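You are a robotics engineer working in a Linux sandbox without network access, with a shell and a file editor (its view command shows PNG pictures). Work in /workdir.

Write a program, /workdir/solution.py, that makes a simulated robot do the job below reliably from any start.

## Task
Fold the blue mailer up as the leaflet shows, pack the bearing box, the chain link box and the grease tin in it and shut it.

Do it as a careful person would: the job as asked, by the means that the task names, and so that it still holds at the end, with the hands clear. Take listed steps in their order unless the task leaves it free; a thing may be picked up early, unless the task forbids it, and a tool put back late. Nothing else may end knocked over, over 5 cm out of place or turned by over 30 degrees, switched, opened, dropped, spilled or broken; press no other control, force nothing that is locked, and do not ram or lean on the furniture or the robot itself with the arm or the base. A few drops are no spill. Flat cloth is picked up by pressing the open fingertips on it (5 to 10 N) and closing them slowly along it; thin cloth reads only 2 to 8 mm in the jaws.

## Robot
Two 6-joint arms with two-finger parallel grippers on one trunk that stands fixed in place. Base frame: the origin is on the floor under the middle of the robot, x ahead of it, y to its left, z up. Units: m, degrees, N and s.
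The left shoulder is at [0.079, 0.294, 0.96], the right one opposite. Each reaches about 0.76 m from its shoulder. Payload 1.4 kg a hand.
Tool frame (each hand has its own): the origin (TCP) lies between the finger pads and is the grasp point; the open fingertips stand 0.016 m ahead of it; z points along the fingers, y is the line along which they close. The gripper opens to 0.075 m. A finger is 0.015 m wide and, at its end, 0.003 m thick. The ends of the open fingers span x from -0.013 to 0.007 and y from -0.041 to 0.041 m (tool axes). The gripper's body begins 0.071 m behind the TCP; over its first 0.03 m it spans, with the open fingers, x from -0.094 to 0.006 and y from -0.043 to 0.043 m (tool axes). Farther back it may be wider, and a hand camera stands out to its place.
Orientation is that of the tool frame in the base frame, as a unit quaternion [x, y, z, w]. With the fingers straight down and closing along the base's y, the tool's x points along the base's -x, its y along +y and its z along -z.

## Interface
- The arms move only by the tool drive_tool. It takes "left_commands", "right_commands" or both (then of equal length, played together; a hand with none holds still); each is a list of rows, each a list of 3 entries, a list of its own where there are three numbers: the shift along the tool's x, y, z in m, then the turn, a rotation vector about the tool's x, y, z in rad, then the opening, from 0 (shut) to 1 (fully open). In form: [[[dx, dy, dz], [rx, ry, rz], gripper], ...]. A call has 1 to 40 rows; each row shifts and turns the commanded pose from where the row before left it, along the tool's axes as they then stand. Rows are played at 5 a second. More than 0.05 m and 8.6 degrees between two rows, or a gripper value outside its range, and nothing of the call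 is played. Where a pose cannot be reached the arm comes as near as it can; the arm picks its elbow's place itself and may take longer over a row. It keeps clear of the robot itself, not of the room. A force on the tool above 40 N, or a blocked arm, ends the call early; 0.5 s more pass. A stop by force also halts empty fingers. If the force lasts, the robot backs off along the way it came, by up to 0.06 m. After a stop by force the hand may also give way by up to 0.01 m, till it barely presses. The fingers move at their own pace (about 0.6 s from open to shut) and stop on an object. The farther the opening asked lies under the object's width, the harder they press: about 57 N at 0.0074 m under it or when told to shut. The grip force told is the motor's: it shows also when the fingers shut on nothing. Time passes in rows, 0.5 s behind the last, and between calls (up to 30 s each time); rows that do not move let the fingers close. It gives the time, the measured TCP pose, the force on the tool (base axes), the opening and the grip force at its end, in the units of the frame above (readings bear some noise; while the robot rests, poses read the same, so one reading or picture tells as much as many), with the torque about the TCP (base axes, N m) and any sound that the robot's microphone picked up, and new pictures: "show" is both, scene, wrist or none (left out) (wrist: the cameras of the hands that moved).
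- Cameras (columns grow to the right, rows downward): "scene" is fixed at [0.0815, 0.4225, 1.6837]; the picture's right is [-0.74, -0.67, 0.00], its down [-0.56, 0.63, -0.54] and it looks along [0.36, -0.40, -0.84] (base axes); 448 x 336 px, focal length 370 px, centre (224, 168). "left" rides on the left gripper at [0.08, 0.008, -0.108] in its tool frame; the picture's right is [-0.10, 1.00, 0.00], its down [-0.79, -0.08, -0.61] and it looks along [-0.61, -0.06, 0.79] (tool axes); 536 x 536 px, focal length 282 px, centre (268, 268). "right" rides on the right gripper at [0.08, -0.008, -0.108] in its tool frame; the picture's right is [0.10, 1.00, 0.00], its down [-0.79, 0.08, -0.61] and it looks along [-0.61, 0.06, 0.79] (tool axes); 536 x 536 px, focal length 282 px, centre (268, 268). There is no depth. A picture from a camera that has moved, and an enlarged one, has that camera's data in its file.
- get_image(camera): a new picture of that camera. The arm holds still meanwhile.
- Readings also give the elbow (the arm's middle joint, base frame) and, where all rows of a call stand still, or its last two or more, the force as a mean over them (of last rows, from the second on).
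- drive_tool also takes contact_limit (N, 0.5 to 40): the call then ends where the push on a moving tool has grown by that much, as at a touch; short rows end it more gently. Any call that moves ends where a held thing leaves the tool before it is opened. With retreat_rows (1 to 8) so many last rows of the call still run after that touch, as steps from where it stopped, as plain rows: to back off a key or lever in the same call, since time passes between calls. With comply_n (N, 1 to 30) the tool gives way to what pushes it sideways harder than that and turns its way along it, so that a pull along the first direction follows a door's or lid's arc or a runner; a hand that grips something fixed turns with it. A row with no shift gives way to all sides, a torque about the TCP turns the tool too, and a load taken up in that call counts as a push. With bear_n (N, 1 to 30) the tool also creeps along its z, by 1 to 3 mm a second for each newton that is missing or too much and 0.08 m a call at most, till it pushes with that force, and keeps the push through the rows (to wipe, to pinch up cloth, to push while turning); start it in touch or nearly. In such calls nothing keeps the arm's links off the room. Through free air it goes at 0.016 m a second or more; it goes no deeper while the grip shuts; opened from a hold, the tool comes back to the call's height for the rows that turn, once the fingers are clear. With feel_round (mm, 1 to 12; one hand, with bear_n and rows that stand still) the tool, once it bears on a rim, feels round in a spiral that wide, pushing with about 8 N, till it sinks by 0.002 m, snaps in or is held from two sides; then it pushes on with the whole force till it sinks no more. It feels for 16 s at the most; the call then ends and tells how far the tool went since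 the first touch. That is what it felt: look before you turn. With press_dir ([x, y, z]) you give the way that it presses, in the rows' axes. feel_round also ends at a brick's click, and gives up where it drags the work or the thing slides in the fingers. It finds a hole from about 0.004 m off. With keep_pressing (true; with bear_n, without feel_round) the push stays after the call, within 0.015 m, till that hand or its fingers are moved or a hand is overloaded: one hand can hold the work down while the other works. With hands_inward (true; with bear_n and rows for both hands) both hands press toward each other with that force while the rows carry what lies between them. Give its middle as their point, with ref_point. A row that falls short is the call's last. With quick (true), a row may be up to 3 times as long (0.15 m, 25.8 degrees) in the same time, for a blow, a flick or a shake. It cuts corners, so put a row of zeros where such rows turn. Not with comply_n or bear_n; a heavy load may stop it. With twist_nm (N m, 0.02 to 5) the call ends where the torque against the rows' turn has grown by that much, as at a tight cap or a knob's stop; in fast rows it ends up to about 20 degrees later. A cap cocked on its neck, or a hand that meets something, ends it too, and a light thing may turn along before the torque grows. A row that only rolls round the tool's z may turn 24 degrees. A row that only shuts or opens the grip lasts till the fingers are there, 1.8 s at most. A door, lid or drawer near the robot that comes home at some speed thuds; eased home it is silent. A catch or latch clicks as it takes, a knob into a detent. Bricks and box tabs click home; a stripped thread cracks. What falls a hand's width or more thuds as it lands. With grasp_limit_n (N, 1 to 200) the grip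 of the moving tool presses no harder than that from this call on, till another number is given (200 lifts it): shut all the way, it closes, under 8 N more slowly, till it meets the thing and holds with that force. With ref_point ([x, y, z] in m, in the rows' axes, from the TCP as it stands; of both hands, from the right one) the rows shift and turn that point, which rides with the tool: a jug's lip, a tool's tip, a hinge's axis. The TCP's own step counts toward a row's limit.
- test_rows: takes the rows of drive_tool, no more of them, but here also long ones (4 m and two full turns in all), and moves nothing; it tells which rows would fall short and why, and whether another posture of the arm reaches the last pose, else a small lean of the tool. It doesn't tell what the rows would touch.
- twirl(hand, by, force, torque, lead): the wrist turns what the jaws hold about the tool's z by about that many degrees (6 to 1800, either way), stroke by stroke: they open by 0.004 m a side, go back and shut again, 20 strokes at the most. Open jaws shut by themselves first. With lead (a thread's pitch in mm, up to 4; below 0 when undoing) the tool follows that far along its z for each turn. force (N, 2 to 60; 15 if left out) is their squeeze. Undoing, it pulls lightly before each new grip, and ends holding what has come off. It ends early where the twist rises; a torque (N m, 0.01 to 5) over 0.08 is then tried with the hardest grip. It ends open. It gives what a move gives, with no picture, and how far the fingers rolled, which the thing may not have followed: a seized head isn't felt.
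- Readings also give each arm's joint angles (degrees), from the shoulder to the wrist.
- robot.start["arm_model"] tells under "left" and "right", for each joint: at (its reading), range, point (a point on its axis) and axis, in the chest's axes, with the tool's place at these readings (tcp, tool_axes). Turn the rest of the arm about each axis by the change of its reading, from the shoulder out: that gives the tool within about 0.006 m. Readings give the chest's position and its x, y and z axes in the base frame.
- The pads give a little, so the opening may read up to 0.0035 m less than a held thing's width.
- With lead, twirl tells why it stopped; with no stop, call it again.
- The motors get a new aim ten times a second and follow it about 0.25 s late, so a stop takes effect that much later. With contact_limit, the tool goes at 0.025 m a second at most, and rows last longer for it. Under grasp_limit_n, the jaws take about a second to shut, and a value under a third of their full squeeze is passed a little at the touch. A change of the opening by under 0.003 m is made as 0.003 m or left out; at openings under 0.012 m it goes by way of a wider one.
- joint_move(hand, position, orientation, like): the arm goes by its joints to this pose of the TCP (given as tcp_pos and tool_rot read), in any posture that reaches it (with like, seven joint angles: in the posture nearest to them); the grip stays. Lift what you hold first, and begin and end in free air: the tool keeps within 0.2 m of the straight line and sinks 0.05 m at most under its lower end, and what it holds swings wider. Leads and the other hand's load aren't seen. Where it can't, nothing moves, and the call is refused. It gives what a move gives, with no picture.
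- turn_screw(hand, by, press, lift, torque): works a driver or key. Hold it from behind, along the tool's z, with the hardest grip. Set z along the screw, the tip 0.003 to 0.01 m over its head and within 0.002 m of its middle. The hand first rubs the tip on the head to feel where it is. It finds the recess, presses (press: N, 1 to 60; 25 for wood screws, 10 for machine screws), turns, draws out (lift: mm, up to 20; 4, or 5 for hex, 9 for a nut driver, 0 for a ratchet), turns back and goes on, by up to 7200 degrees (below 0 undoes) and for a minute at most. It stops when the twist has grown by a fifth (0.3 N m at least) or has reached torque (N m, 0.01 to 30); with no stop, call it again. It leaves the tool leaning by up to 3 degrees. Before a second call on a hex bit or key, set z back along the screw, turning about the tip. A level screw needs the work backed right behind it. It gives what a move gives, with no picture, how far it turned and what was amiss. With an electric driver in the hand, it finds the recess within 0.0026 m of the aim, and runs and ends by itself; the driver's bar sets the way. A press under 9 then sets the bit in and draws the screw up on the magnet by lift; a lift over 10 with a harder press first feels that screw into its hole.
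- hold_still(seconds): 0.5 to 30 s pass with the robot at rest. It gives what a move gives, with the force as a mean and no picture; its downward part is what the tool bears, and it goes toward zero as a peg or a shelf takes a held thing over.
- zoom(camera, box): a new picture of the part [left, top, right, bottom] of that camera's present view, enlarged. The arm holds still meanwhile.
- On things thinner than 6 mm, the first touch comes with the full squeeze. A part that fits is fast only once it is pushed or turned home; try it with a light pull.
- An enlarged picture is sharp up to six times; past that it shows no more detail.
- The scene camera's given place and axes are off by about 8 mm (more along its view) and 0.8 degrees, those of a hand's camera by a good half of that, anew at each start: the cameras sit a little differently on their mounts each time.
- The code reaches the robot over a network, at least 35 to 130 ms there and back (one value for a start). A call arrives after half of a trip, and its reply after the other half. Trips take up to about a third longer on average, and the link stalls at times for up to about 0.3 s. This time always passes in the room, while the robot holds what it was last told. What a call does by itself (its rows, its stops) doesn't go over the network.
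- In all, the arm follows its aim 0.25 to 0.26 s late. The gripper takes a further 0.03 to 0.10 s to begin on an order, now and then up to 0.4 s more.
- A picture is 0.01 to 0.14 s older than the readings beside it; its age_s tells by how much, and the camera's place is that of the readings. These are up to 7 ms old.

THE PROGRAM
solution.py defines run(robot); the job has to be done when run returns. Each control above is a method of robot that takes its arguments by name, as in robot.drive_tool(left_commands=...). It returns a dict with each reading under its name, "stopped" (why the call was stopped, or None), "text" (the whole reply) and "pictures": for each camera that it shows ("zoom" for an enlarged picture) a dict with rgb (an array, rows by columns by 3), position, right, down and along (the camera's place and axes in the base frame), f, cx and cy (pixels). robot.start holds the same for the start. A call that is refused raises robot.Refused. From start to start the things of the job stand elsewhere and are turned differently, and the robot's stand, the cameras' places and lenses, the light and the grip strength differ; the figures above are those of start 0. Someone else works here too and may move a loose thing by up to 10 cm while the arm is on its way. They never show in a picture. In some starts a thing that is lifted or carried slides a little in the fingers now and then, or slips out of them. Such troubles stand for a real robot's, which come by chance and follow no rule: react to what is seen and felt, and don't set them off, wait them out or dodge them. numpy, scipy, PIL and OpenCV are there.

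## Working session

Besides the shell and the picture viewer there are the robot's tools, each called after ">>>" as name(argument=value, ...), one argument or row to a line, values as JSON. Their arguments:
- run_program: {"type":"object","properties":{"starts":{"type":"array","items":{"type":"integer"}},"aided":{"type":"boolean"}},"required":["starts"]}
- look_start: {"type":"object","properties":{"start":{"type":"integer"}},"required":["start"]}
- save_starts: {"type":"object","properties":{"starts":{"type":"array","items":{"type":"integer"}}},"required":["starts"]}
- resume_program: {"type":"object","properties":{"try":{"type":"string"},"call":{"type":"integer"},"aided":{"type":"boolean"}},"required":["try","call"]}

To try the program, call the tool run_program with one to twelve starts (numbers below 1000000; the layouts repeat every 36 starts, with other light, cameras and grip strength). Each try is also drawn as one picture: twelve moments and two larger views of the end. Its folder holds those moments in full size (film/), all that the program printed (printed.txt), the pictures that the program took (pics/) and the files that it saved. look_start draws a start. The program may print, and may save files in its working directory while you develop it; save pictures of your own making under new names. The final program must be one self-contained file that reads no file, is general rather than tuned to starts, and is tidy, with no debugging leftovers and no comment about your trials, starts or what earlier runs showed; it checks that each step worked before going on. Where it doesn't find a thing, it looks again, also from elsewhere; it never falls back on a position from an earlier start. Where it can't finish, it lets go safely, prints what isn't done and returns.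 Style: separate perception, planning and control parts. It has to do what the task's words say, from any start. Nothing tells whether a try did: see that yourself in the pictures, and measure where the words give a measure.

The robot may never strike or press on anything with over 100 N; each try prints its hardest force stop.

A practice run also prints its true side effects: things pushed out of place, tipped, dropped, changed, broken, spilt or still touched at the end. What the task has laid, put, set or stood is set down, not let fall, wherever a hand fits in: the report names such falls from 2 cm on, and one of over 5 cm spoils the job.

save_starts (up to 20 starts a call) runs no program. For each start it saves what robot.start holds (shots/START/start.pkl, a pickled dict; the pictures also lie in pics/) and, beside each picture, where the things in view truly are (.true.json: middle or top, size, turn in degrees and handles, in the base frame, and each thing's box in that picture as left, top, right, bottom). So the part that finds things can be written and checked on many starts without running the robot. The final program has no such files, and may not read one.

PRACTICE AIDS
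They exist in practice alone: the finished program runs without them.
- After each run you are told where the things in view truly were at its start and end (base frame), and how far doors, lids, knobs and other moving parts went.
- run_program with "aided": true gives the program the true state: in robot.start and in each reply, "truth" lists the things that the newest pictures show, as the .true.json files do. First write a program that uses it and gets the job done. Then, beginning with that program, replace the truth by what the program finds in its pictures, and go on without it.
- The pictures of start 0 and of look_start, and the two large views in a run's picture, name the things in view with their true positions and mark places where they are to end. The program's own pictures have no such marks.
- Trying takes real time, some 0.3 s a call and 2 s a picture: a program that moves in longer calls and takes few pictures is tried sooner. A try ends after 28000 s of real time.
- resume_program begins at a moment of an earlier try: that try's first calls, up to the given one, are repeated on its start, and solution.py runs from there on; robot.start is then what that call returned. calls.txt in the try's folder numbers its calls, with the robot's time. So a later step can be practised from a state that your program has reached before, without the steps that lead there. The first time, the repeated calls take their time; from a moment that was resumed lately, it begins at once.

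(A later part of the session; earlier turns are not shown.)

View /workdir/tmp/m.png

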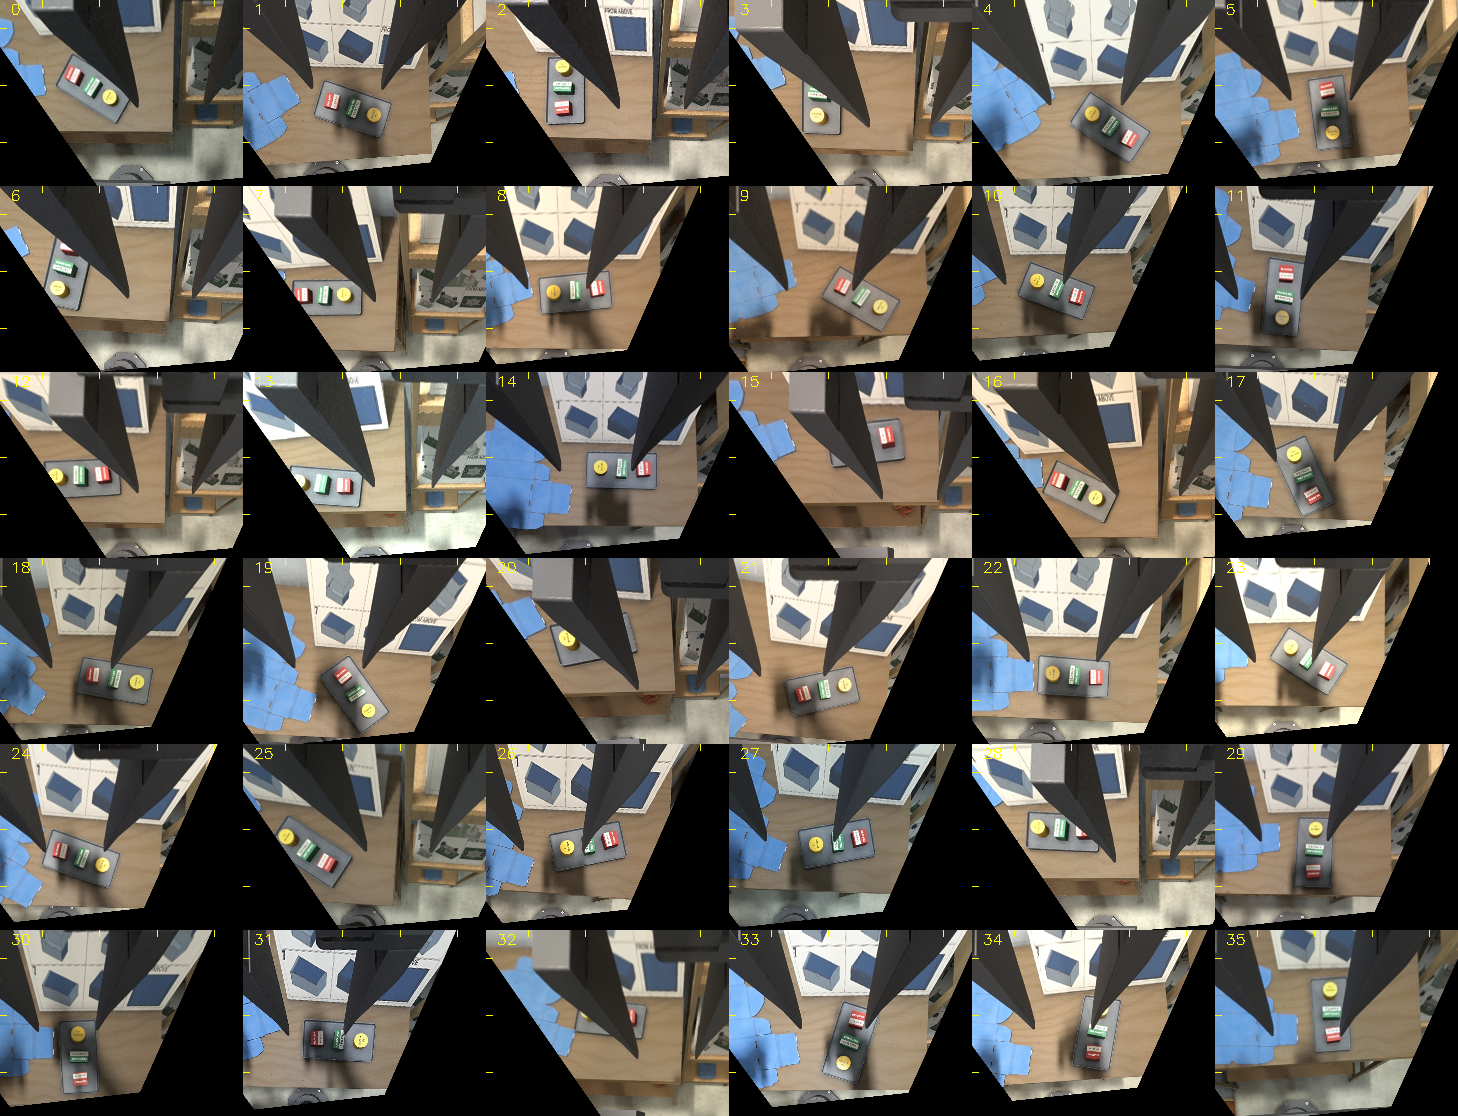

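```bash
cd /workdir; ls; ls -la dev | head -70; wc -l dev/[a-g]_*.py dev/x_dev.py; cat dev/mk.sh; cat tmp/d.sh; cat dev/show.sh
```

```text
__pycache__
dev
pics
runs
shots
solution.py
start0
tmp
total 304
drwxr-xr-x 2 agent agent  4096 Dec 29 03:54 .
drwxr-xr-x 9 agent agent  4096 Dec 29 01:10 ..
-rw-r--r-- 1 agent agent  3010 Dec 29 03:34 a_base.py
-rw-r--r-- 1 agent agent  8144 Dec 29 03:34 b_model.py
-rw-r--r-- 1 agent agent  6870 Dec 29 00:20 c_arm.py
-rw-r--r-- 1 agent agent 19679 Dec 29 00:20 d_see.py
-rw-r--r-- 1 agent agent  1120 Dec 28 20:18 e1.py
-rw-r--r-- 1 agent agent   525 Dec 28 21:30 e10.py
-rw-r--r-- 1 agent agent  1716 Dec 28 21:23 e11.py
-rw-r--r-- 1 agent agent   306 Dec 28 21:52 e12.py
-rw-r--r-- 1 agent agent  1235 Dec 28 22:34 e13.py
-rw-r--r-- 1 agent agent  1220 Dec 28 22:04 e14.py
-rw-r--r-- 1 agent agent  1608 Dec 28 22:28 e15.py
-rw-r--r-- 1 agent agent   261 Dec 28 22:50 e16.py
-rw-r--r-- 1 agent agent   273 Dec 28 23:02 e17.py
-rw-r--r-- 1 agent agent   199 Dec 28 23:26 e18.py
-rw-r--r-- 1 agent agent    83 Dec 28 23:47 e19.py
-rw-r--r-- 1 agent agent  1002 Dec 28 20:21 e2.py
-rw-r--r-- 1 agent agent   643 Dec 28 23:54 e20.py
-rw-r--r-- 1 agent agent   141 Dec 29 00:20 e21.py
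-rw-r--r-- 1 agent agent   512 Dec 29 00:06 e22.py
-rw-r--r-- 1 agent agent   361 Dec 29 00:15 e23.py
-rw-r--r-- 1 agent agent   961 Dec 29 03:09 e24.py
-rw-r--r-- 1 agent agent   315 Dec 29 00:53 e25.py
-rw-r--r-- 1 agent agent   183 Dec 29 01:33 e26.py
-rw-r--r-- 1 agent agent   427 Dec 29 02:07 e27.py
-rw-r--r-- 1 agent agent   324 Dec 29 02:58 e28.py
-rw-r--r-- 1 agent agent   658 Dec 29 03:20 e29.py
-rw-r--r-- 1 agent agent  1203 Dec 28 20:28 e3.py
-rw-r--r-- 1 agent agent   792 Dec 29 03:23 e30.py
-rw-r--r-- 1 agent agent   220 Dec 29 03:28 e31.py
-rw-r--r-- 1 agent agent   482 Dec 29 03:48 e32.py
-rw-r--r-- 1 agent agent   249 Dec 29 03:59 e33.py
-rw-r--r-- 1 agent agent   739 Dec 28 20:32 e4.py
-rw-r--r-- 1 agent agent   516 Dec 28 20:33 e5.py
-rw-r--r-- 1 agent agent  2554 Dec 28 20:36 e6.py
-rw-r--r-- 1 agent agent  1410 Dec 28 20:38 e7.py
-rw-r--r-- 1 agent agent   836 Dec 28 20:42 e8.py
-rw-r--r-- 1 agent agent   749 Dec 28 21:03 e9.py
-rw-r--r-- 1 agent agent  8816 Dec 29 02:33 e_plan.py
-rw-r--r-- 1 agent agent 25414 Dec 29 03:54 e_strokes.py
-rw-r--r-- 1 agent agent  9417 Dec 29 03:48 f_ctl.py
-rw-r--r-- 1 agent agent  2904 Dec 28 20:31 fit0.py
-rw-r--r-- 1 agent agent 15940 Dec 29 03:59 g_job.py
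-rw-r--r-- 1 agent agent  1510 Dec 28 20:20 kin.py
-rw-r--r-- 1 agent agent    45 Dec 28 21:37 lib.sh
-rw-r--r-- 1 agent agent  2072 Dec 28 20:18 lib0.py
-rw-r--r-- 1 agent agent  4311 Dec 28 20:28 lib1.py
-rw-r--r-- 1 agent agent    99 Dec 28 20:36 mk.sh
-rw-r--r-- 1 agent agent  1655 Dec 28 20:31 model.py
-rw-r--r-- 1 agent agent   496 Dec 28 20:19 mont.py
-rw-r--r-- 1 agent agent   185 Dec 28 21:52 show.sh
-rw-r--r-- 1 agent agent  5702 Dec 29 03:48 x_dev.py
-rw-r--r-- 1 agent agent  2841 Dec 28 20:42 y_cal.py
-rw-r--r-- 1 agent agent  2261 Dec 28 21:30 y_prim.py
   115 dev/a_base.py
   186 dev/b_model.py
   145 dev/c_arm.py
   381 dev/d_see.py
   208 dev/e_plan.py
   496 dev/e_strokes.py
   185 dev/f_ctl.py
   311 dev/g_job.py
    79 dev/x_dev.py
  2106 total
cd /workdir; cat dev/[a-w]_*.py dev/x_dev.py "$@" > solution.py; python3 -m py_compile solution.py
# dry-run then build
cd /workdir; sh dev/lib.sh; cat > tmp/t2.py <<EOF
from dry import *
use('$1'); lib.load=lambda p,r:dry(getjob(p)); lib.run(None)
EOF
cd tmp; python3 t2.py 2>&1 | tail -${2:-6} | cut -c1-220; cd ..; sh dev/mk.sh dev/$1
cd /workdir; n=$(ls runs | tail -1 | cut -c1-3); for d in runs/${n}_*; do echo "== $d"; cut -c1-${1:-260} $d/log.txt | grep -v "${2:-^@@@}"; grep -v '^$' $d/printed.txt | tail -3; done
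```

```bash
cd /workdir; cat dev/a_base.py dev/b_model.py dev/c_arm.py
```

```text
"""Fold the blue roll-end mailer, pack the three spares into it and shut it."""
import re
from copy import copy
from functools import partial
from itertools import product

import cv2
import numpy as np
from scipy.ndimage import map_coordinates
from scipy.spatial import ConvexHull, cKDTree
from scipy.spatial.transform import Rotation

HANDS = ("left", "right")
MM = 1e-3
EX, EY, EZ = np.eye(3)
FULL_GAP = 0.075
BENCH = 0.74


def other(hand):
    return HANDS[1 - HANDS.index(hand)]


def side_of(hand):
    return 1 - 2 * HANDS.index(hand)


class JobFailed(Exception):
    """A step could not be done."""


# =============================================================================
# Geometry
# =============================================================================

def unit(v):
    v = np.asarray(v, float)
    return v / np.linalg.norm(v)


def skew(v):
    return np.array([[0, -v[2], v[1]], [v[2], 0, -v[0]], [-v[1], v[0], 0.0]])


def exp_rot(v):
    angle = np.linalg.norm(v)
    if angle < 1e-12:
        return np.eye(3)
    k = skew(np.asarray(v) / angle)
    return np.eye(3) + np.sin(angle) * k + (1 - np.cos(angle)) * k @ k


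def log_rot(m):
    v = np.array([m[2, 1] - m[1, 2], m[0, 2] - m[2, 0], m[1, 0] - m[0, 1]]) / 2
    sine, cosine = np.linalg.norm(v), (np.trace(m) - 1) / 2
    if cosine < -0.9:
        return Rotation.from_matrix(m).as_rotvec()
    return v if sine < 1e-12 else v * np.arctan2(sine, cosine) / sine


def turn(axis, degrees):
    return exp_rot(unit(axis) * np.radians(degrees))


def tool_axes(z, x):
    """Tool orientation with the fingers along z and the camera side toward x."""
    z = unit(z)
    x = unit(np.asarray(x, float) - z * np.dot(x, z))
    return np.column_stack([x, np.cross(z, x), z])


def wrap(degrees, period=360.0):
    return (degrees + period / 2) % period - period / 2


def heading(v):
    return np.degrees(np.arctan2(v[1], v[0]))


class Pose:
    """A rigid transform: position p and orientation R."""

    def __init__(self, p=(0, 0, 0), R=None):
        self.p = np.array(p, float)
        self.R = np.eye(3) if R is None else np.array(R, float)

    def __matmul__(self, other):
        if isinstance(other, Pose):
            return Pose(self.p + self.R @ other.p, self.R @ other.R)
        return np.asarray(other, float) @ self.R.T + self.p

    def inverse(self):
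        return Pose(-self.R.T @ self.p, self.R.T)

    def shifted(self, d):
        return Pose(self.p + d, self.R)

    def toward(self, other, share):
        return Pose(self.p + share * (other.p - self.p),
                    self.R @ exp_rot(share * log_rot(self.R.T @ other.R)))

    def gap(self, other):
        """Distance in m and angle in degrees to another pose."""
        return (np.linalg.norm(other.p - self.p),
                np.degrees(np.linalg.norm(log_rot(self.R.T @ other.R))))


def about(point, axis, degrees):
    R = turn(axis, degrees)
    return Pose(point - R @ np.asarray(point, float), R)


DOWN = tool_axes(-EZ, -EX)


# =============================================================================
# The mailer: its own frame has the origin on the middle of the floor's upper
# face, x toward the lid, y to the left and z up.
# =============================================================================

CARD = 0.003
HALF_DEPTH, HALF_WIDTH, WALL = 0.0564, 0.0933, 0.0628


def in_outline(outline, point):
    return cv2.pointPolygonTest((outline[:, :2] / MM).astype("f4"),
                                (float(point[0] / MM), float(point[1] / MM)), False) >= 0


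def outline_samples(outline, spacing):
    """Points along an outline and the outward normals there."""
    for a, b in zip(outline, np.roll(outline, -1, 0)):
        length = np.linalg.norm(b - a)
        if length < 0.006:
            continue
        along = (b - a) / length
        normal = np.cross(along, EZ)
        if in_outline(outline, (a + b) / 2 + normal * 0.5 * MM):
            normal = -normal
        for s in np.linspace(0.002, length - 0.002, max(2, int(length / spacing))):
            yield a + along * s, normal


class Panel:
    """A flat piece of the blank, hinged to its parent; a positive angle folds it up."""

    def __init__(self, parent, hinge, axis, outline):
        self.parent = parent
        self.hinge = np.r_[np.array(hinge) * MM, -CARD / 2]
        self.axis = np.r_[axis, 0.0]
        self.outline = np.c_[np.array(outline, float) * MM, np.zeros(len(outline))]
        hull = ConvexHull(self.outline[:, :2])
        self.side_middles = np.c_[hull.points[hull.simplices].mean(1), np.zeros(len(hull.simplices))]
        hull = hull.equations
        self.normals = np.vstack([EZ, -EZ, np.c_[hull[:, :2], np.zeros(len(hull))]])
        self.offsets = np.r_[0, CARD, -hull[:, 2]]
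        low, high = self.outline.min(0), self.outline.max(0)
        grid = np.mgrid[low[0]:high[0]:0.006, low[1]:high[1]:0.006].reshape(2, -1).T
        self.cloud = np.array([np.r_[p, 0] for p in grid if self.covers(p)]
                              + [p for p, _ in outline_samples(self.outline, 0.005)]) - EZ * CARD / 2

    def covers(self, point):
        return in_outline(self.outline, point)


def _mirrored(points):
    return [(x, -y) for x, y in points]


def _both_sides(half):
    return half + _mirrored(half)[::-1]


def _blank():
    panels = {
        "floor": Panel(None, (0, 0), (1, 0), _both_sides([(-56.4, 93.3), (56.4, 93.3)])),
        "front": Panel("floor", (-56.4, 0), (0, 1), _both_sides(
            [(-108.6, 3), (-111, 8.5), (-119, 11.4), (-119, 90), (-56.4, 90)])),
        "back": Panel("floor", (56.4, 0), (0, -1), _both_sides([(56.4, 90), (119.3, 90)])),
        "lid": Panel("back", (119.3, 0), (0, -1), _both_sides([(119.3, 82.3), (228.6, 82.3)])),
        "tuck": Panel("lid", (228.6, 0), (0, -1), _both_sides(
            [(228.6, 77.3), (265, 77.3), (273, 75.6), (280, 71), (284.4, 64), (286, 56)])),
    }
    ear = [(59.5, 89.9), (59.5, 138.3), (64, 142.4), (101, 142.4), (115.2, 117), (117, 89.9)]
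    sides = [
        ("ear_back", "back", (88, 89.9), ear),
        ("ear_front", "front", (-88, 89.9), [(-x, y) for x, y in ear]),
        ("outer", "floor", (0, 93.3), [(-56.4, 93.3), (-57.8, 98), (-57.8, 156.3),
                                       (57.8, 156.3), (57.8, 98), (56.4, 93.3)]),
        ("top", "outer", (0, 156.3), [(-53.7, 156.3), (-53.7, 163), (53.7, 163), (53.7, 156.3)]),
        ("inner", "top", (0, 163), [(-53.7, 163), (-50.5, 223.8), (50.5, 223.8), (53.7, 163)]),
        ("wing", "lid", (174, 81.6), [(122, 81.6), (123, 89), (127, 99.3), (136, 112.7),
                                      (149.7, 124.5), (168.5, 135.9), (203.4, 135.9), (222, 81.6)]),
    ]
    for side in (1, -1):
        for name, parent, (x, y), outline in sides:
            panels[sided(name, side)] = Panel(
                parent if parent in panels else sided(parent, side), (x, side * y), (side, 0),
                outline if side > 0 else _mirrored(outline))
    return panels


def sided(name, side):
    return name + ("_left" if side > 0 else "_right")


PANELS = _blank()
SLOTS = [np.array([(sx * x, sy * y, 0) for x, y in ((18, 84.6), (41.6, 84.6), (41.6, 89), (18, 89))]) * MM
         for sx in (1, -1) for sy in (1, -1)]


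def crease_of(name):
    """The narrow top of a side wall bends as much as the inner wall does, so they share one angle."""
    return name.replace("top", "inner")


CREASES = [name for name in PANELS if name != "floor" and crease_of(name) == name]


def lineage(name):
    """The creases between the panel and the floor."""
    return [] if name == "floor" else [crease_of(name)] + lineage(PANELS[name].parent)


def carried_by(crease):
    """The panels that move when this crease bends."""
    return [name for name in PANELS if crease in lineage(name)]


def _joined(name, point, normal):
    """Whether the panel goes on into another one at this point of its outline."""
    return any(panel.covers(point + normal * 0.0015) for other, panel in PANELS.items()
               if panel.parent == name or other == PANELS[name].parent)


def _edges(name):
    """Points on the panel's cut edges and on the outside of its creases, and the edges' directions there."""
    samples = [(p - EZ * depth, np.cross(n, EZ)) for p, n in outline_samples(PANELS[name].outline, 0.005)
               for depth in ((CARD,) if _joined(name, p, n) else (0, CARD))
               if not (abs(p[1]) > 0.22 and 0.016 < abs(p[0]) < 0.044)
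               and not (name == "front" and abs(p[1]) < 0.013 and p[0] < -0.1)]
    return np.array([p for p, _ in samples]), np.array([along for _, along in samples])


EDGES = {name: _edges(name) for name in PANELS}
BLUE_FACES = {name: np.array([True, True] + [_joined(name, *side) for side in zip(panel.side_middles, panel.normals[2:])])
              for name, panel in PANELS.items()}


class Mailer:
    """Where the mailer stands, and how far each crease is bent, in degrees."""

    def __init__(self, pose, angles=None):
        self.pose, self.angles = pose, {name: (angles or {}).get(name, 0.0) for name in CREASES}
        self.panels = {"floor": pose}
        for name, panel in list(PANELS.items())[1:]:
            self.panels[name] = self.panels[panel.parent] @ about(panel.hinge, panel.axis, self.angles[crease_of(name)])

    def bent(self, angles):
        return Mailer(self.pose, self.angles | angles)

    def placed(self, pose):
        return Mailer(pose, self.angles)

    def is_rolled(self, side):
        return bool(self.angles[sided("inner", side)] > 80)

    def crease(self, name):
        """A point on the panel's hinge and the hinge's axis, in the base frame."""
        return self.panels[name] @ PANELS[name].hinge, self.panels[name].R @ PANELS[name].axis

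    def cloud(self, without=()):
        return np.vstack([self.panels[name] @ panel.cloud for name, panel in PANELS.items() if name not in without])

    def cast(self, origin, rays):
        """How far along each ray the card lies, and whether it shows a blue face there."""
        depth, blue = np.full(len(rays), np.inf), np.zeros(len(rays), bool)
        for name, panel in PANELS.items():
            pose = self.panels[name]
            closing = rays @ pose.R @ panel.normals.T + 1e-12
            crossing = (panel.offsets - panel.normals @ (pose.inverse() @ origin)) / closing
            entry = np.where(closing < 0, crossing, -np.inf)
            near = entry.max(1)
            hit = (near > 0) & (near < np.minimum(depth, np.where(closing > 0, crossing, np.inf).min(1)))
            depth[hit], blue[hit] = near[hit], BLUE_FACES[name][entry[hit].argmax(1)]
        return depth, blue


def _flat_rim():
    rim = [(p, -n) for slot in SLOTS for p, n in outline_samples(slot, 0.005)]
    for panel in PANELS.values():
        for p, n in outline_samples(panel.outline, 0.005):
            at_tab = abs(p[1]) > 0.22 and 0.016 < abs(p[0]) < 0.044
            if not at_tab and not any(q.covers(p + n * 0.004) for q in PANELS.values()):
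                rim.append((p, n))
    return np.array([p for p, _ in rim]), np.array([n for _, n in rim])


FLAT_RIM = _flat_rim()


# =============================================================================
# Arm model: nominal kinematics, and the errors that are measured anew each time
# =============================================================================

MOVING_JOINTS = [0, 1, 3, 4, 5, 6]


def joint_reading(reply, hand):
    return np.radians(np.array(reply[hand + "_joint angles"])[MOVING_JOINTS])


def pose_reading(reply, hand):
    return Pose(reply[hand + "_tcp_pos"], Rotation.from_quat(reply[hand + "_tool_rot"]).as_matrix())


def picture_pose(picture):
    axes = np.column_stack([picture["right"], picture["down"], picture["along"]])
    return Pose(picture["position"], Rotation.from_matrix(axes).as_matrix())


class Chain:
    """The arm as its motors see it."""

    LINK_MASS = np.array([1.2, 1.0, 0.45, 0.4, 0.6])
    STIFFNESS = np.array([80.0, 80.0, 80.0, 10.0, 10.0, 10.0])

    def __init__(self, start, hand):
        model, chest = start["arm_model"][hand], np.array(start["chest position"])
        self.home = np.radians(np.array(model["at"])[MOVING_JOINTS])
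        self.limits = np.radians(np.array(model["range"])[MOVING_JOINTS])
        self.limits[2, 0] = np.radians(20)
        self.points = np.array(model["point"])[MOVING_JOINTS] + chest
        self.axes = np.array([unit(a) for a in np.array(model["axis"])[MOVING_JOINTS]])
        self.tool = Pose(np.array(model["tcp"]) + chest,
                         Rotation.from_matrix(np.array(model["tool_axes"]).T).as_matrix())
        self._k = np.array([skew(a) for a in self.axes])
        self._kk = self._k @ self._k

    def forward(self, q):
        """The tool's pose, and each joint's point and axis."""
        d = (q - self.home)[:, None, None]
        turns = np.eye(3) + np.sin(d) * self._k + (1 - np.cos(d)) * self._kk
        R, t = np.eye(3), np.zeros(3)
        points, axes = np.empty((6, 3)), np.empty((6, 3))
        for i in range(6):
            points[i], axes[i] = R @ self.points[i] + t, R @ self.axes[i]
            R = R @ turns[i]
            t = points[i] - R @ self.points[i]
        return Pose(R @ self.tool.p + t, R @ self.tool.R), points, axes

    def jacobian(self, q, at=None):
        pose, points, axes = self.forward(q)
        return pose, np.vstack([np.cross(axes, (pose.p if at is None else at) - points).T, axes.T])

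    def weight_torque(self, q):
        """Roughly what the arm's own weight puts on each joint, in N m."""
        pose, points, axes = self.forward(q)
        centres = np.vstack([(points[1:4] + points[2:5]) / 2, points[5], pose @ [-0.04, 0, -0.1]])
        mass = np.cumsum(self.LINK_MASS[::-1])[::-1]
        moment = np.cumsum((centres * self.LINK_MASS[:, None])[::-1], 0)[::-1]
        arm = moment - mass[:, None] * points[1:]
        return np.r_[0, 9.81 * (arm[:, 0] * axes[1:, 1] - arm[:, 1] * axes[1:, 0])]

    def lead(self, q, force):
        """How far the command must lie beyond q for the tool to exert this force, as far as is safe."""
        if not force.any():
            return np.zeros(6)
        lead = self.jacobian(q)[1][:3].T @ force / self.STIFFNESS
        return lead / max(1.0, np.abs(lead).max() / np.radians(9))

    def inverse(self, goal, seed, margin=0.0, steps=40):
        """Joint angles for a pose, and what is left of the error in m."""
        low, high = self.limits[:, 0] + margin, self.limits[:, 1] - margin
        q = np.clip(seed, low, high)
        for _ in range(steps):
            pose, jac = self.jacobian(q)
            error = np.r_[goal.p - pose.p, 0.2 * log_rot(goal.R @ pose.R.T)]
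            if error @ error < 1e-10:
                break
            jac[3:] *= 0.2
            step = jac.T @ np.linalg.solve(jac @ jac.T + 5e-5 * np.eye(6), error)
            before, q = q, np.clip(q + step * min(1.0, 0.5 / np.abs(step).max()), low, high)
            if np.abs(q - before).max() < 2e-5:
                break
        return q, np.linalg.norm(error)


class ArmModel:
    """Where the tool and its camera truly are, given the motors' readings.

    The errors are, six numbers each: joint offsets, the arm's footing, the camera's
    mount, the joints' sag under weight, and their play."""

    PRIOR = np.r_[np.zeros(18), np.radians([0, 0.04, 0.1, 1.0, 1.5, 1.3]),
                  np.radians([0.17, 0.1, 0.07, 0.13, 0.17, 0.3])]
    SPREAD = np.r_[np.radians([0.5, 0.6, 0.7, 2.5, 2.0, 1.5]),
                   np.radians([0.4, 0.8, 0.4]), [0.012, 0.012, 0.008],
                   np.radians([0.45, 0.45, 0.45]), [0.005, 0.005, 0.005],
                   np.radians([1e-3, 0.04, 0.08, 0.3, 0.5, 0.6]),
                   np.radians([0.04, 0.04, 0.04, 0.05, 0.06, 0.08])]

    def __init__(self, start, hand):
        self.chain = Chain(start, hand)
        self.mount = pose_reading(start, hand).inverse() @ picture_pose(start["pictures"][hand])
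        self.errors = self.PRIOR.copy()

    def _footing(self):
        R, base = exp_rot(self.errors[6:9]), self.chain.points[0]
        return Pose(base - R @ base + self.errors[9:12], R)

    def _bend(self, q, way):
        return self.errors[:6] + self.errors[18:24] * self.chain.weight_torque(q) - self.errors[24:] * way

    def give(self, q, force):
        """How far the joints give, unseen by the motors, when the tool exerts this force."""
        return -self.errors[18:24] * (self.chain.jacobian(q)[1][:3].T @ force)

    def true_mount(self):
        return Pose(self.mount.p + self.errors[15:18], exp_rot(self.errors[12:15]) @ self.mount.R)

    def tool(self, q, way=0.0):
        """way: for each joint, the sign of its last motion."""
        return self._footing() @ self.chain.forward(q + self._bend(q, way))[0]

    def camera(self, q, way=0.0):
        return self.tool(q, way) @ self.true_mount()

    def camera_jacobian(self, q, way):
        """The camera's shift and turn in the base frame for a change of each error."""
        tool, camera = self.tool(q, way), self.camera(q, way)
        joints = self.chain.jacobian(q + self._bend(q, way), at=self._footing().inverse() @ camera.p)[1]
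        zero, eye = np.zeros((3, 3)), np.eye(3)
        footing = np.block([[-skew(camera.p - self.chain.points[0]), eye], [eye, zero]])
        mount = np.block([[zero, tool.R], [tool.R, zero]])
        return np.hstack([joints, footing, mount, joints * self.chain.weight_torque(q), -joints * way])

    def solve(self, goal, seed, way=0.0, margin=np.radians(3)):
        """The readings at which the tool truly has this pose, and the miss in m."""
        goal = self._footing().inverse() @ goal
        bent, miss = self.chain.inverse(goal, seed + self._bend(seed, way), steps=30, margin=-0.1)
        q = bent - self._bend(bent - self.errors[:6], way)
        over = np.maximum(self.chain.limits[:, 0] + margin - q, q - self.chain.limits[:, 1] + margin)
        return q, miss + 0.2 * max(0.0, over.max())
```

```bash
cd /workdir; cat dev/e_plan.py dev/f_ctl.py
```

```text
# =============================================================================
# Planning: free space
# =============================================================================

class Step:
    """A true tool pose to pass, with the gap of the fingers (m), the force to exert (N)
    and the bends that the mailer should then have."""

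    def __init__(self, pose, gap=None, force=(0, 0, 0), speed=None, bends=None):
        self.pose, self.gap, self.force = pose, gap, np.array(force, float)
        self.speed, self.bends, self.fits = speed, bends, True

    def moved(self, motion):
        return Step(motion @ self.pose, self.gap, motion.R @ self.force, self.speed, self.bends)


def _hand_spheres():
    """Spheres that fill the shut hand (x, y, z, radius), and how each moves with the gap."""
    spheres = []
    for height, thick, width in ((2, 3, 12), (8, 4, 18), (15, 5, 24), (24, 6.5, 32),
                                 (35, 10, 42), (49, 14, 56), (66, 21, 84)):
        for x in np.linspace(6 - thick / 2, 6 - width + thick / 2, int(np.ceil(width / max(thick, 7)))):
            spheres += [(x, side * thick / 2, 16 - height, thick / 2, side / 2) for side in (1, -1)]
    spheres += [(x, y, -88, 19, 0) for x in (-77, -44, -11) for y in (-28, 0, 28)]
    spheres += [(-44, 0, -122, 34, 0), (-44, 0, -160, 34, 0),
                (88, 0, -116, 20, 0), (55, 0, -128, 10, 0), (20, 0, -138, 12, 0)]
    spheres = np.array(spheres, float)
    return spheres[:, :4] * MM, spheres[:, 4]


HAND_SPHERES, HAND_SLIDE = _hand_spheres()
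FINGER_END = np.count_nonzero(HAND_SPHERES[:, 2] > -0.012)


def arm_spheres(model, q, gap):
    """Spheres round the hand and the arm, from the fingertips to the elbow."""
    hand = model.tool(q) @ (HAND_SPHERES[:, :3] + np.outer(HAND_SLIDE * gap, EY))
    _, shoulder, elbow, wrist, knuckle, _ = model.chain.forward(q)[1]
    links = [np.r_[knuckle, 0.052], np.r_[(knuckle + wrist) / 2, 0.05], np.r_[(shoulder + elbow) / 2, 0.045]]
    links += [np.r_[wrist + (elbow - wrist) * k, 0.054] for k in (0, 0.25, 0.5, 0.75, 1)]
    return np.vstack([np.c_[hand, HAND_SPHERES[:, 3]], links])


def room_clearance(spheres):
    """Each sphere's distance from the bench, the walls, the robot's own shelf, and the
    part of the bench on the right that is left to the tray and the leaflet."""
    x, y, z, radius = spheres.T

    def outside(*excess):
        return np.linalg.norm(np.maximum(excess, 0), axis=0)

    shelf = outside(x - 0.16, z - 0.92)
    shelf[-6] = np.inf
    tray = outside(y, z - BENCH - 0.025)
    leaflet = outside(y - 0.07, 0.85 * (0.49 - x) + 0.52 * (z - BENCH), z - 1.02)
    return np.min([z - BENCH, 0.72 - x, 0.64 - y, y + 0.58, shelf, tray, leaflet], 0) - radius


def sphere_distances(ours, theirs):
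    if len(theirs) == 0:
        return np.full(len(ours), np.inf)
    between = np.linalg.norm(ours[:, None, :3] - theirs[:, :3], axis=2)
    return (between - theirs[:, 3]).min(1) - ours[:, 3]


class Space:
    """What an arm has to keep clear of: the room, card, and the other arm's spheres."""

    ARM_MARGIN = 0.018

    def __init__(self, cloud, other=np.zeros((0, 4))):
        self.tree, self.other = cKDTree(cloud), other

    def clearance(self, spheres, touching=False):
        """The least distance to anything; when touching, the fingers' ends may meet card and bench."""
        card = self.tree.query(spheres[:, :3], distance_upper_bound=0.1)[0] - CARD / 2 - spheres[:, 3]
        room = room_clearance(spheres)
        if touching:
            card[:FINGER_END] = np.inf
            room[:FINGER_END] = 3 * room[:FINGER_END] + 0.012
        return min(card.min(), room.min(), self.arm_clearance(spheres))

    def arm_clearance(self, spheres):
        return sphere_distances(spheres, self.other).min() - self.ARM_MARGIN


def find_posture(model, pose, near=None):
    """Joint angles for a true tool pose, or None."""
    bearing = np.radians(heading(pose.p - model.chain.points[0])) * np.sign(model.chain.axes[0, 2])
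    seeds = [np.r_[bearing, np.radians([35, 90, 55, 90, roll])] for roll in (-60, 60)]
    for seed in seeds if near is None else [near]:
        q, miss = model.solve(pose, seed)
        if miss < 5e-4:
            return q
    return None


def joint_margin(model, q):
    """Degrees to the nearest joint limit."""
    return np.degrees(min((q - model.chain.limits[:, 0]).min(), (model.chain.limits[:, 1] - q).min()))


def find_route(model, start, goal, gap, space, margin=0.015):
    """Postures that lead from start to goal through free space."""
    def room_at(q):
        return space.clearance(arm_spheres(model, q, gap))

    leeway = [(q, min(margin, room_at(q) - 0.002)) for q in (start, goal)]

    def free(a, b):
        for k in np.linspace(0, 1, int(np.degrees(np.abs(b - a).max()) / 2) + 2)[1:]:
            q = a + (b - a) * k
            needed = min(least + 0.06 * np.abs(q - end).max() for end, least in leeway)
            if room_at(q) < min(margin, needed):
                return False
        return True

    def ways_out(q):
        pose, out = model.tool(q), [q]
        for shift in (-0.05 * pose.R[:, 2], 0.06 * EZ, -0.1 * pose.R[:, 2], 0.12 * EZ):
            backed = find_posture(model, pose.shifted(shift), q)
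            if backed is not None and free(q, backed):
                out.append(backed)
        return out

    if free(start, goal):
        return [goal]
    exits, entries = ways_out(start), ways_out(goal)
    pairs = [(a, b) for a in exits for b in entries]
    for a, b in sorted(pairs, key=lambda ab: np.abs(ab[0] - start).sum() + np.abs(ab[1] - goal).sum()):
        if free(a, b):
            return [a, b, goal]
    chance = np.random.default_rng(0)
    low, high = model.chain.limits.T
    for attempt in range(300):
        a, b = pairs[chance.integers(len(pairs))]
        via = a + (b - a) * chance.uniform(0, 1, 6) + chance.normal(0, 0.1 + attempt / 500, 6)
        via = np.clip(via - [0, chance.uniform(0, 0.6), 0, 0, 0, 0], low + 0.1, high - 0.1)
        if room_at(via) > margin and free(a, via) and free(via, b):
            return [a, via, b, goal]
    raise JobFailed("there is no free way for the arm")


class Stroke:
    """Steps for one hand, in named parts, checked for reach and room; it may touch the handled panels."""

    def __init__(self, handled=(), **parts):
        self.handled, self.parts, self.grips = handled, parts, {}
        self.postures, self.spheres, self.merit = [], [], -np.inf

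    def steps(self):
        return [step for part in self.parts.values() for step in part]

    def rate(self, model, space_at, to_beat=-np.inf):
        """The merit is the least of all margins, in mm of room or degrees of joint range."""
        q, gap, bends, merit = None, 0.0, {}, np.inf
        for step in self.steps():
            q = find_posture(model, step.pose, q) if step.fits else None
            if q is None:
                return
            gap, bends = gap if step.gap is None else step.gap, step.bends or bends
            spheres = arm_spheres(model, q, gap)
            space = space_at(bends, self.handled)
            room = space.clearance(spheres, touching=True)
            self.postures.append(q)
            self.spheres.append(spheres)
            if step.force.any():
                self.spheres.append(arm_spheres(model, q + model.chain.lead(q, step.force), gap))
                room = min(room, space.arm_clearance(self.spheres[-1]))
            merit = min(merit, room / MM + 6, joint_margin(model, q), (np.degrees(q[2]) - 22) / 1.5)
            if merit <= to_beat:
                return
        self.merit = merit

    def swept(self):
        """Spheres round all the room that the arm takes on its way."""
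        spheres = np.vstack(self.spheres)
        return spheres[np.unique(np.round(spheres / 0.004), axis=0, return_index=True)[1]]


def spaces(mailer, others=np.zeros((0, 4))):
    """Gives the Space for any bends of this mailer."""
    known = {}

    def space_at(bends, handled):
        key = tuple(bends.items()), handled
        if key not in known:
            known[key] = Space(mailer.bent(bends).cloud(handled), others)
        return known[key]
    return space_at


def choose_stroke(model, mailer, designs, space_at, enough=12.0):
    """Of these ways to do a thing, the first with enough margin, or else the one with the most.

    A design makes a stroke for a mailer; the stroke returned keeps its design. None if none works."""
    best = None
    for design in designs:
        stroke = design(mailer)
        stroke.design = design
        stroke.rate(model, space_at, best.merit if best else 0.0)
        if stroke.merit > (best.merit if best else 0.0):
            best = stroke
            if best.merit >= enough:
                break
    return best


# =============================================================================
# Control
# =============================================================================

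ROW_TIME = 0.2


class Arm:
    """One arm's state, and the rows that make its soft joints follow a path."""

    def __init__(self, start, hand):
        self.hand, self.model = hand, ArmModel(start, hand)
        self.chain = self.model.chain
        self.q = joint_reading(start, hand)
        self.aim, self.command = self.q.copy(), self.q.copy()
        self.way, self.force = np.zeros(6), np.zeros(3)
        self.gap = min(FULL_GAP, start[hand + "_finger_gap"])
        self.trim = np.zeros((2, 6))
        self.hold = None

    def pose(self):
        return self.model.tool(self.q, self.way)

    def goal(self):
        return self.model.tool(self.aim, self.way)

    def camera(self):
        return self.model.camera(self.q + self.model.give(self.q, self.force), self.way)

    def spheres(self):
        """The room that the arm takes, both where it is and where it is told to be."""
        return np.vstack([arm_spheres(self.model, q, self.gap) for q in (self.aim, self.command)])

    def lag(self):
        """How far each joint trails its command, for the way it last went."""
        load = np.abs(self.chain.weight_torque(self.aim))
        friction = np.radians([0.33, 0.4, 0.7, 0.5, 0.6, 0.6] + load * [0, 0.09, 0.02, 0.7, 0.7, 0])
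        forward = (1 + self.way) / 2
        return self.way * friction + forward * self.trim[1] + (1 - forward) * self.trim[0]

    def learn_lag(self):
        """Takes most of what the resting arm is short of its aim into the lag."""
        self.trim += (0.5 + 0.25 * np.array([-self.way, self.way])) * np.clip(self.aim - self.q, -0.012, 0.012)

    def row_counts(self, steps, speed):
        counts, pose = [], self.goal()
        for step in steps:
            distance, angle = pose.gap(step.pose)
            pace, pose = (step.speed or speed) * ROW_TIME, step.pose
            counts.append(int(max(1, np.ceil(max(distance / pace, angle / min(7.0, pace * 400)) - 0.02))))
        return counts

    def track(self, steps, speed, counts=None):
        """Joint aims, gaps and forces, one for each row, along straight lines through the steps."""
        out, q, pose, gap, force = [], self.aim, self.goal(), self.gap, self.force
        for step, count in zip(steps, self.row_counts(steps, speed) if counts is None else counts):
            new_gap = gap if step.gap is None else step.gap
            for k in np.arange(1, count + 1) / count:
                q, miss = self.model.solve(pose.toward(step.pose, k), q, self.way, margin=np.radians(1.5))
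                if miss > 0.002:
                    raise JobFailed(f"the {self.hand} arm cannot reach {np.round(step.pose.p, 3)}")
                out.append((q, gap + k * (new_gap - gap), force + k * (step.force - force)))
            pose, gap, force = step.pose, new_gap, step.force
        return out

    def joint_track(self, postures, gap=None):
        out, q = [], self.aim
        for posture in postures:
            travel = self.chain.forward(q)[0].gap(self.chain.forward(posture)[0])[0]
            count = int(max(1, np.ceil(max(np.degrees(np.abs(posture - q)).max() / 7, travel / 0.035))))
            out += [(q + (posture - q) * k / count, self.gap if gap is None else gap, np.zeros(3))
                    for k in range(1, count + 1)]
            q = posture
        return out

    def advance(self, aim, gap, force):
        """The command that brings the joints to this aim against their friction."""
        change = aim - self.aim
        self.way = np.where(np.abs(change) > np.radians(0.04), np.sign(change),
                            np.clip(self.way + change / np.radians(0.04), -1, 1))
        self.aim, self.gap, self.force = aim, gap, force
        self.trim *= np.exp(-np.abs(change).max())
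        return self.clamp(aim + self.lag() + self.chain.lead(aim, force))

    def clamp(self, q):
        return np.clip(q, self.chain.limits[:, 0] + 0.004, self.chain.limits[:, 1] - 0.004)

    def rows_needed(self, start, command):
        distance, angle = self.chain.forward(start)[0].gap(self.chain.forward(command)[0])
        return int(max(1, np.ceil(max(distance / 0.046, angle / 8.2))))

    def rows(self, start, command, gap, count):
        first, last = self.chain.forward(start)[0], self.chain.forward(command)[0]
        poses = [first.toward(last, k / count) for k in range(count + 1)]
        changes = [before.inverse() @ pose for before, pose in zip(poses, poses[1:])]
        return [[change.p.tolist(), log_rot(change.R).tolist(), float(np.clip(gap / FULL_GAP, 0, 1))]
                for change in changes]

    def start_afresh(self):
        self.aim, self.command = self.q.copy(), self.q.copy()
        self.way, self.force = np.zeros(6), np.zeros(3)


class Body:
    """Both arms and the cameras, behind the robot's calls."""

    def __init__(self, robot):
        self.robot, self.reply = robot, robot.start
        self.arms = {hand: Arm(robot.start, hand) for hand in HANDS}
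        self.clicks = 0

    def _read(self, reply):
        self.reply = reply
        self.clicks += str(reply.get("heard")).count("click")
        for hand, arm in self.arms.items():
            if hand + "_joint angles" in reply:
                arm.q = joint_reading(reply, hand)
        return reply

    def _play(self, frames, **options):
        """Plays frames, each a joint command and a gap for every moving hand, in as few calls as may be."""
        while frames:
            rows, ends = {hand: [] for hand in frames[0]}, []
            for frame in frames:
                count = max(self.arms[hand].rows_needed(self.arms[hand].command, frame[hand][0]) for hand in frame)
                if ends and ends[-1] + count > 40:
                    break
                for hand, (command, gap) in frame.items():
                    rows[hand] += self.arms[hand].rows(self.arms[hand].command, command, gap, count)
                    self.arms[hand].command = command
                ends.append(len(rows[hand]))
            before=self.reply
            reply = self._read(self.robot.drive_tool(**{hand + "_commands": r for hand, r in rows.items()}, **options))
            if reply["stopped"]: log('STOP',reply['stopped'][:70],list(rows),*[(h,before[h+'_force'],reply[h+'_force']) for h in HANDS])
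            if "left the tool" in (reply["stopped"] or ""):
                for hand in rows:
                    self.arms[hand].command = self.arms[hand].q.copy()
                frames = frames[min(len(frames) - 1, np.searchsorted(ends, int(re.search(r"row (\d+)", reply["stopped"])[1]))):]
            elif reply["stopped"] or "out of reach" in reply["text"]:
                for hand in rows:
                    self.arms[hand].start_afresh()
                raise JobFailed(reply["stopped"] or [l for l in reply["text"].split("\n") if "out of reach" in l][0])
            else:
                frames = frames[len(ends):]

    def follow(self, tracks, rest=1, **options):
        """Plays the arms' tracks together; the shorter one holds still at its end."""
        count = max(len(track) for track in tracks.values()) + rest
        commands = {hand: [(self.arms[hand].advance(*point), point[1]) for point in track] for hand, track in tracks.items()}
        self._play([{hand: c[min(k, len(c) - 1)] for hand, c in commands.items()} for k in range(count)], **options)

    def move(self, hand, steps, speed=0.04, **options):
        """One hand goes through its steps; if the other holds the work down, it leans against the push."""
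        tracks, holder = {hand: self.arms[hand].track(steps, speed)}, self.arms[other(hand)]
        if holder.hold and (any(force[:2].any() for _, _, force in tracks[hand]) or holder.force[:2].any()):
            tracks[holder.hand] = [(holder.aim, holder.gap, bracing(force, holder.force[2]))
                                   for _, _, force in tracks[hand]]
        self.follow(tracks, **options)

    def move_both(self, steps, speed=0.04, **options):
        """Both hands go through their steps, keeping pace with each other."""
        counts = np.max([self.arms[hand].row_counts(steps[hand], speed) for hand in HANDS], 0)
        self.follow({hand: self.arms[hand].track(steps[hand], speed, counts) for hand in HANDS}, **options)

    def settle(self, hand, within=0.003):
        """Nudges the joints that have stuck well short of their aim or slid past it."""
        arm = self.arms[hand]
        for _ in range(2):
            arm.learn_lag()
            if arm.pose().gap(arm.goal())[0] < within:
                break
            error = arm.aim - arm.q
            log('      settle',np.round(np.degrees(error),2),'%.1f'%(arm.pose().gap(arm.goal())[0]*1e3))
            arm.way = np.where(error * arm.way > 0, np.sign(error), 0.6 * np.sign(error) * (np.abs(error) > 0.003))
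            self.follow({hand: [(arm.aim, arm.gap, arm.force)]}, rest=2)

    def gap(self, hand):
        return self.reply[hand + "_finger_gap"]

    def look(self, hand):
        picture = self.robot.get_image(camera=hand)["pictures"][hand]
        blockers = [arm_spheres(arm.model, arm.q, arm.gap) for arm in self.arms.values()]
        return View(picture, self.arms[hand].camera(), np.vstack(blockers), 8 if self.arms[hand].force.any() else 1)
```

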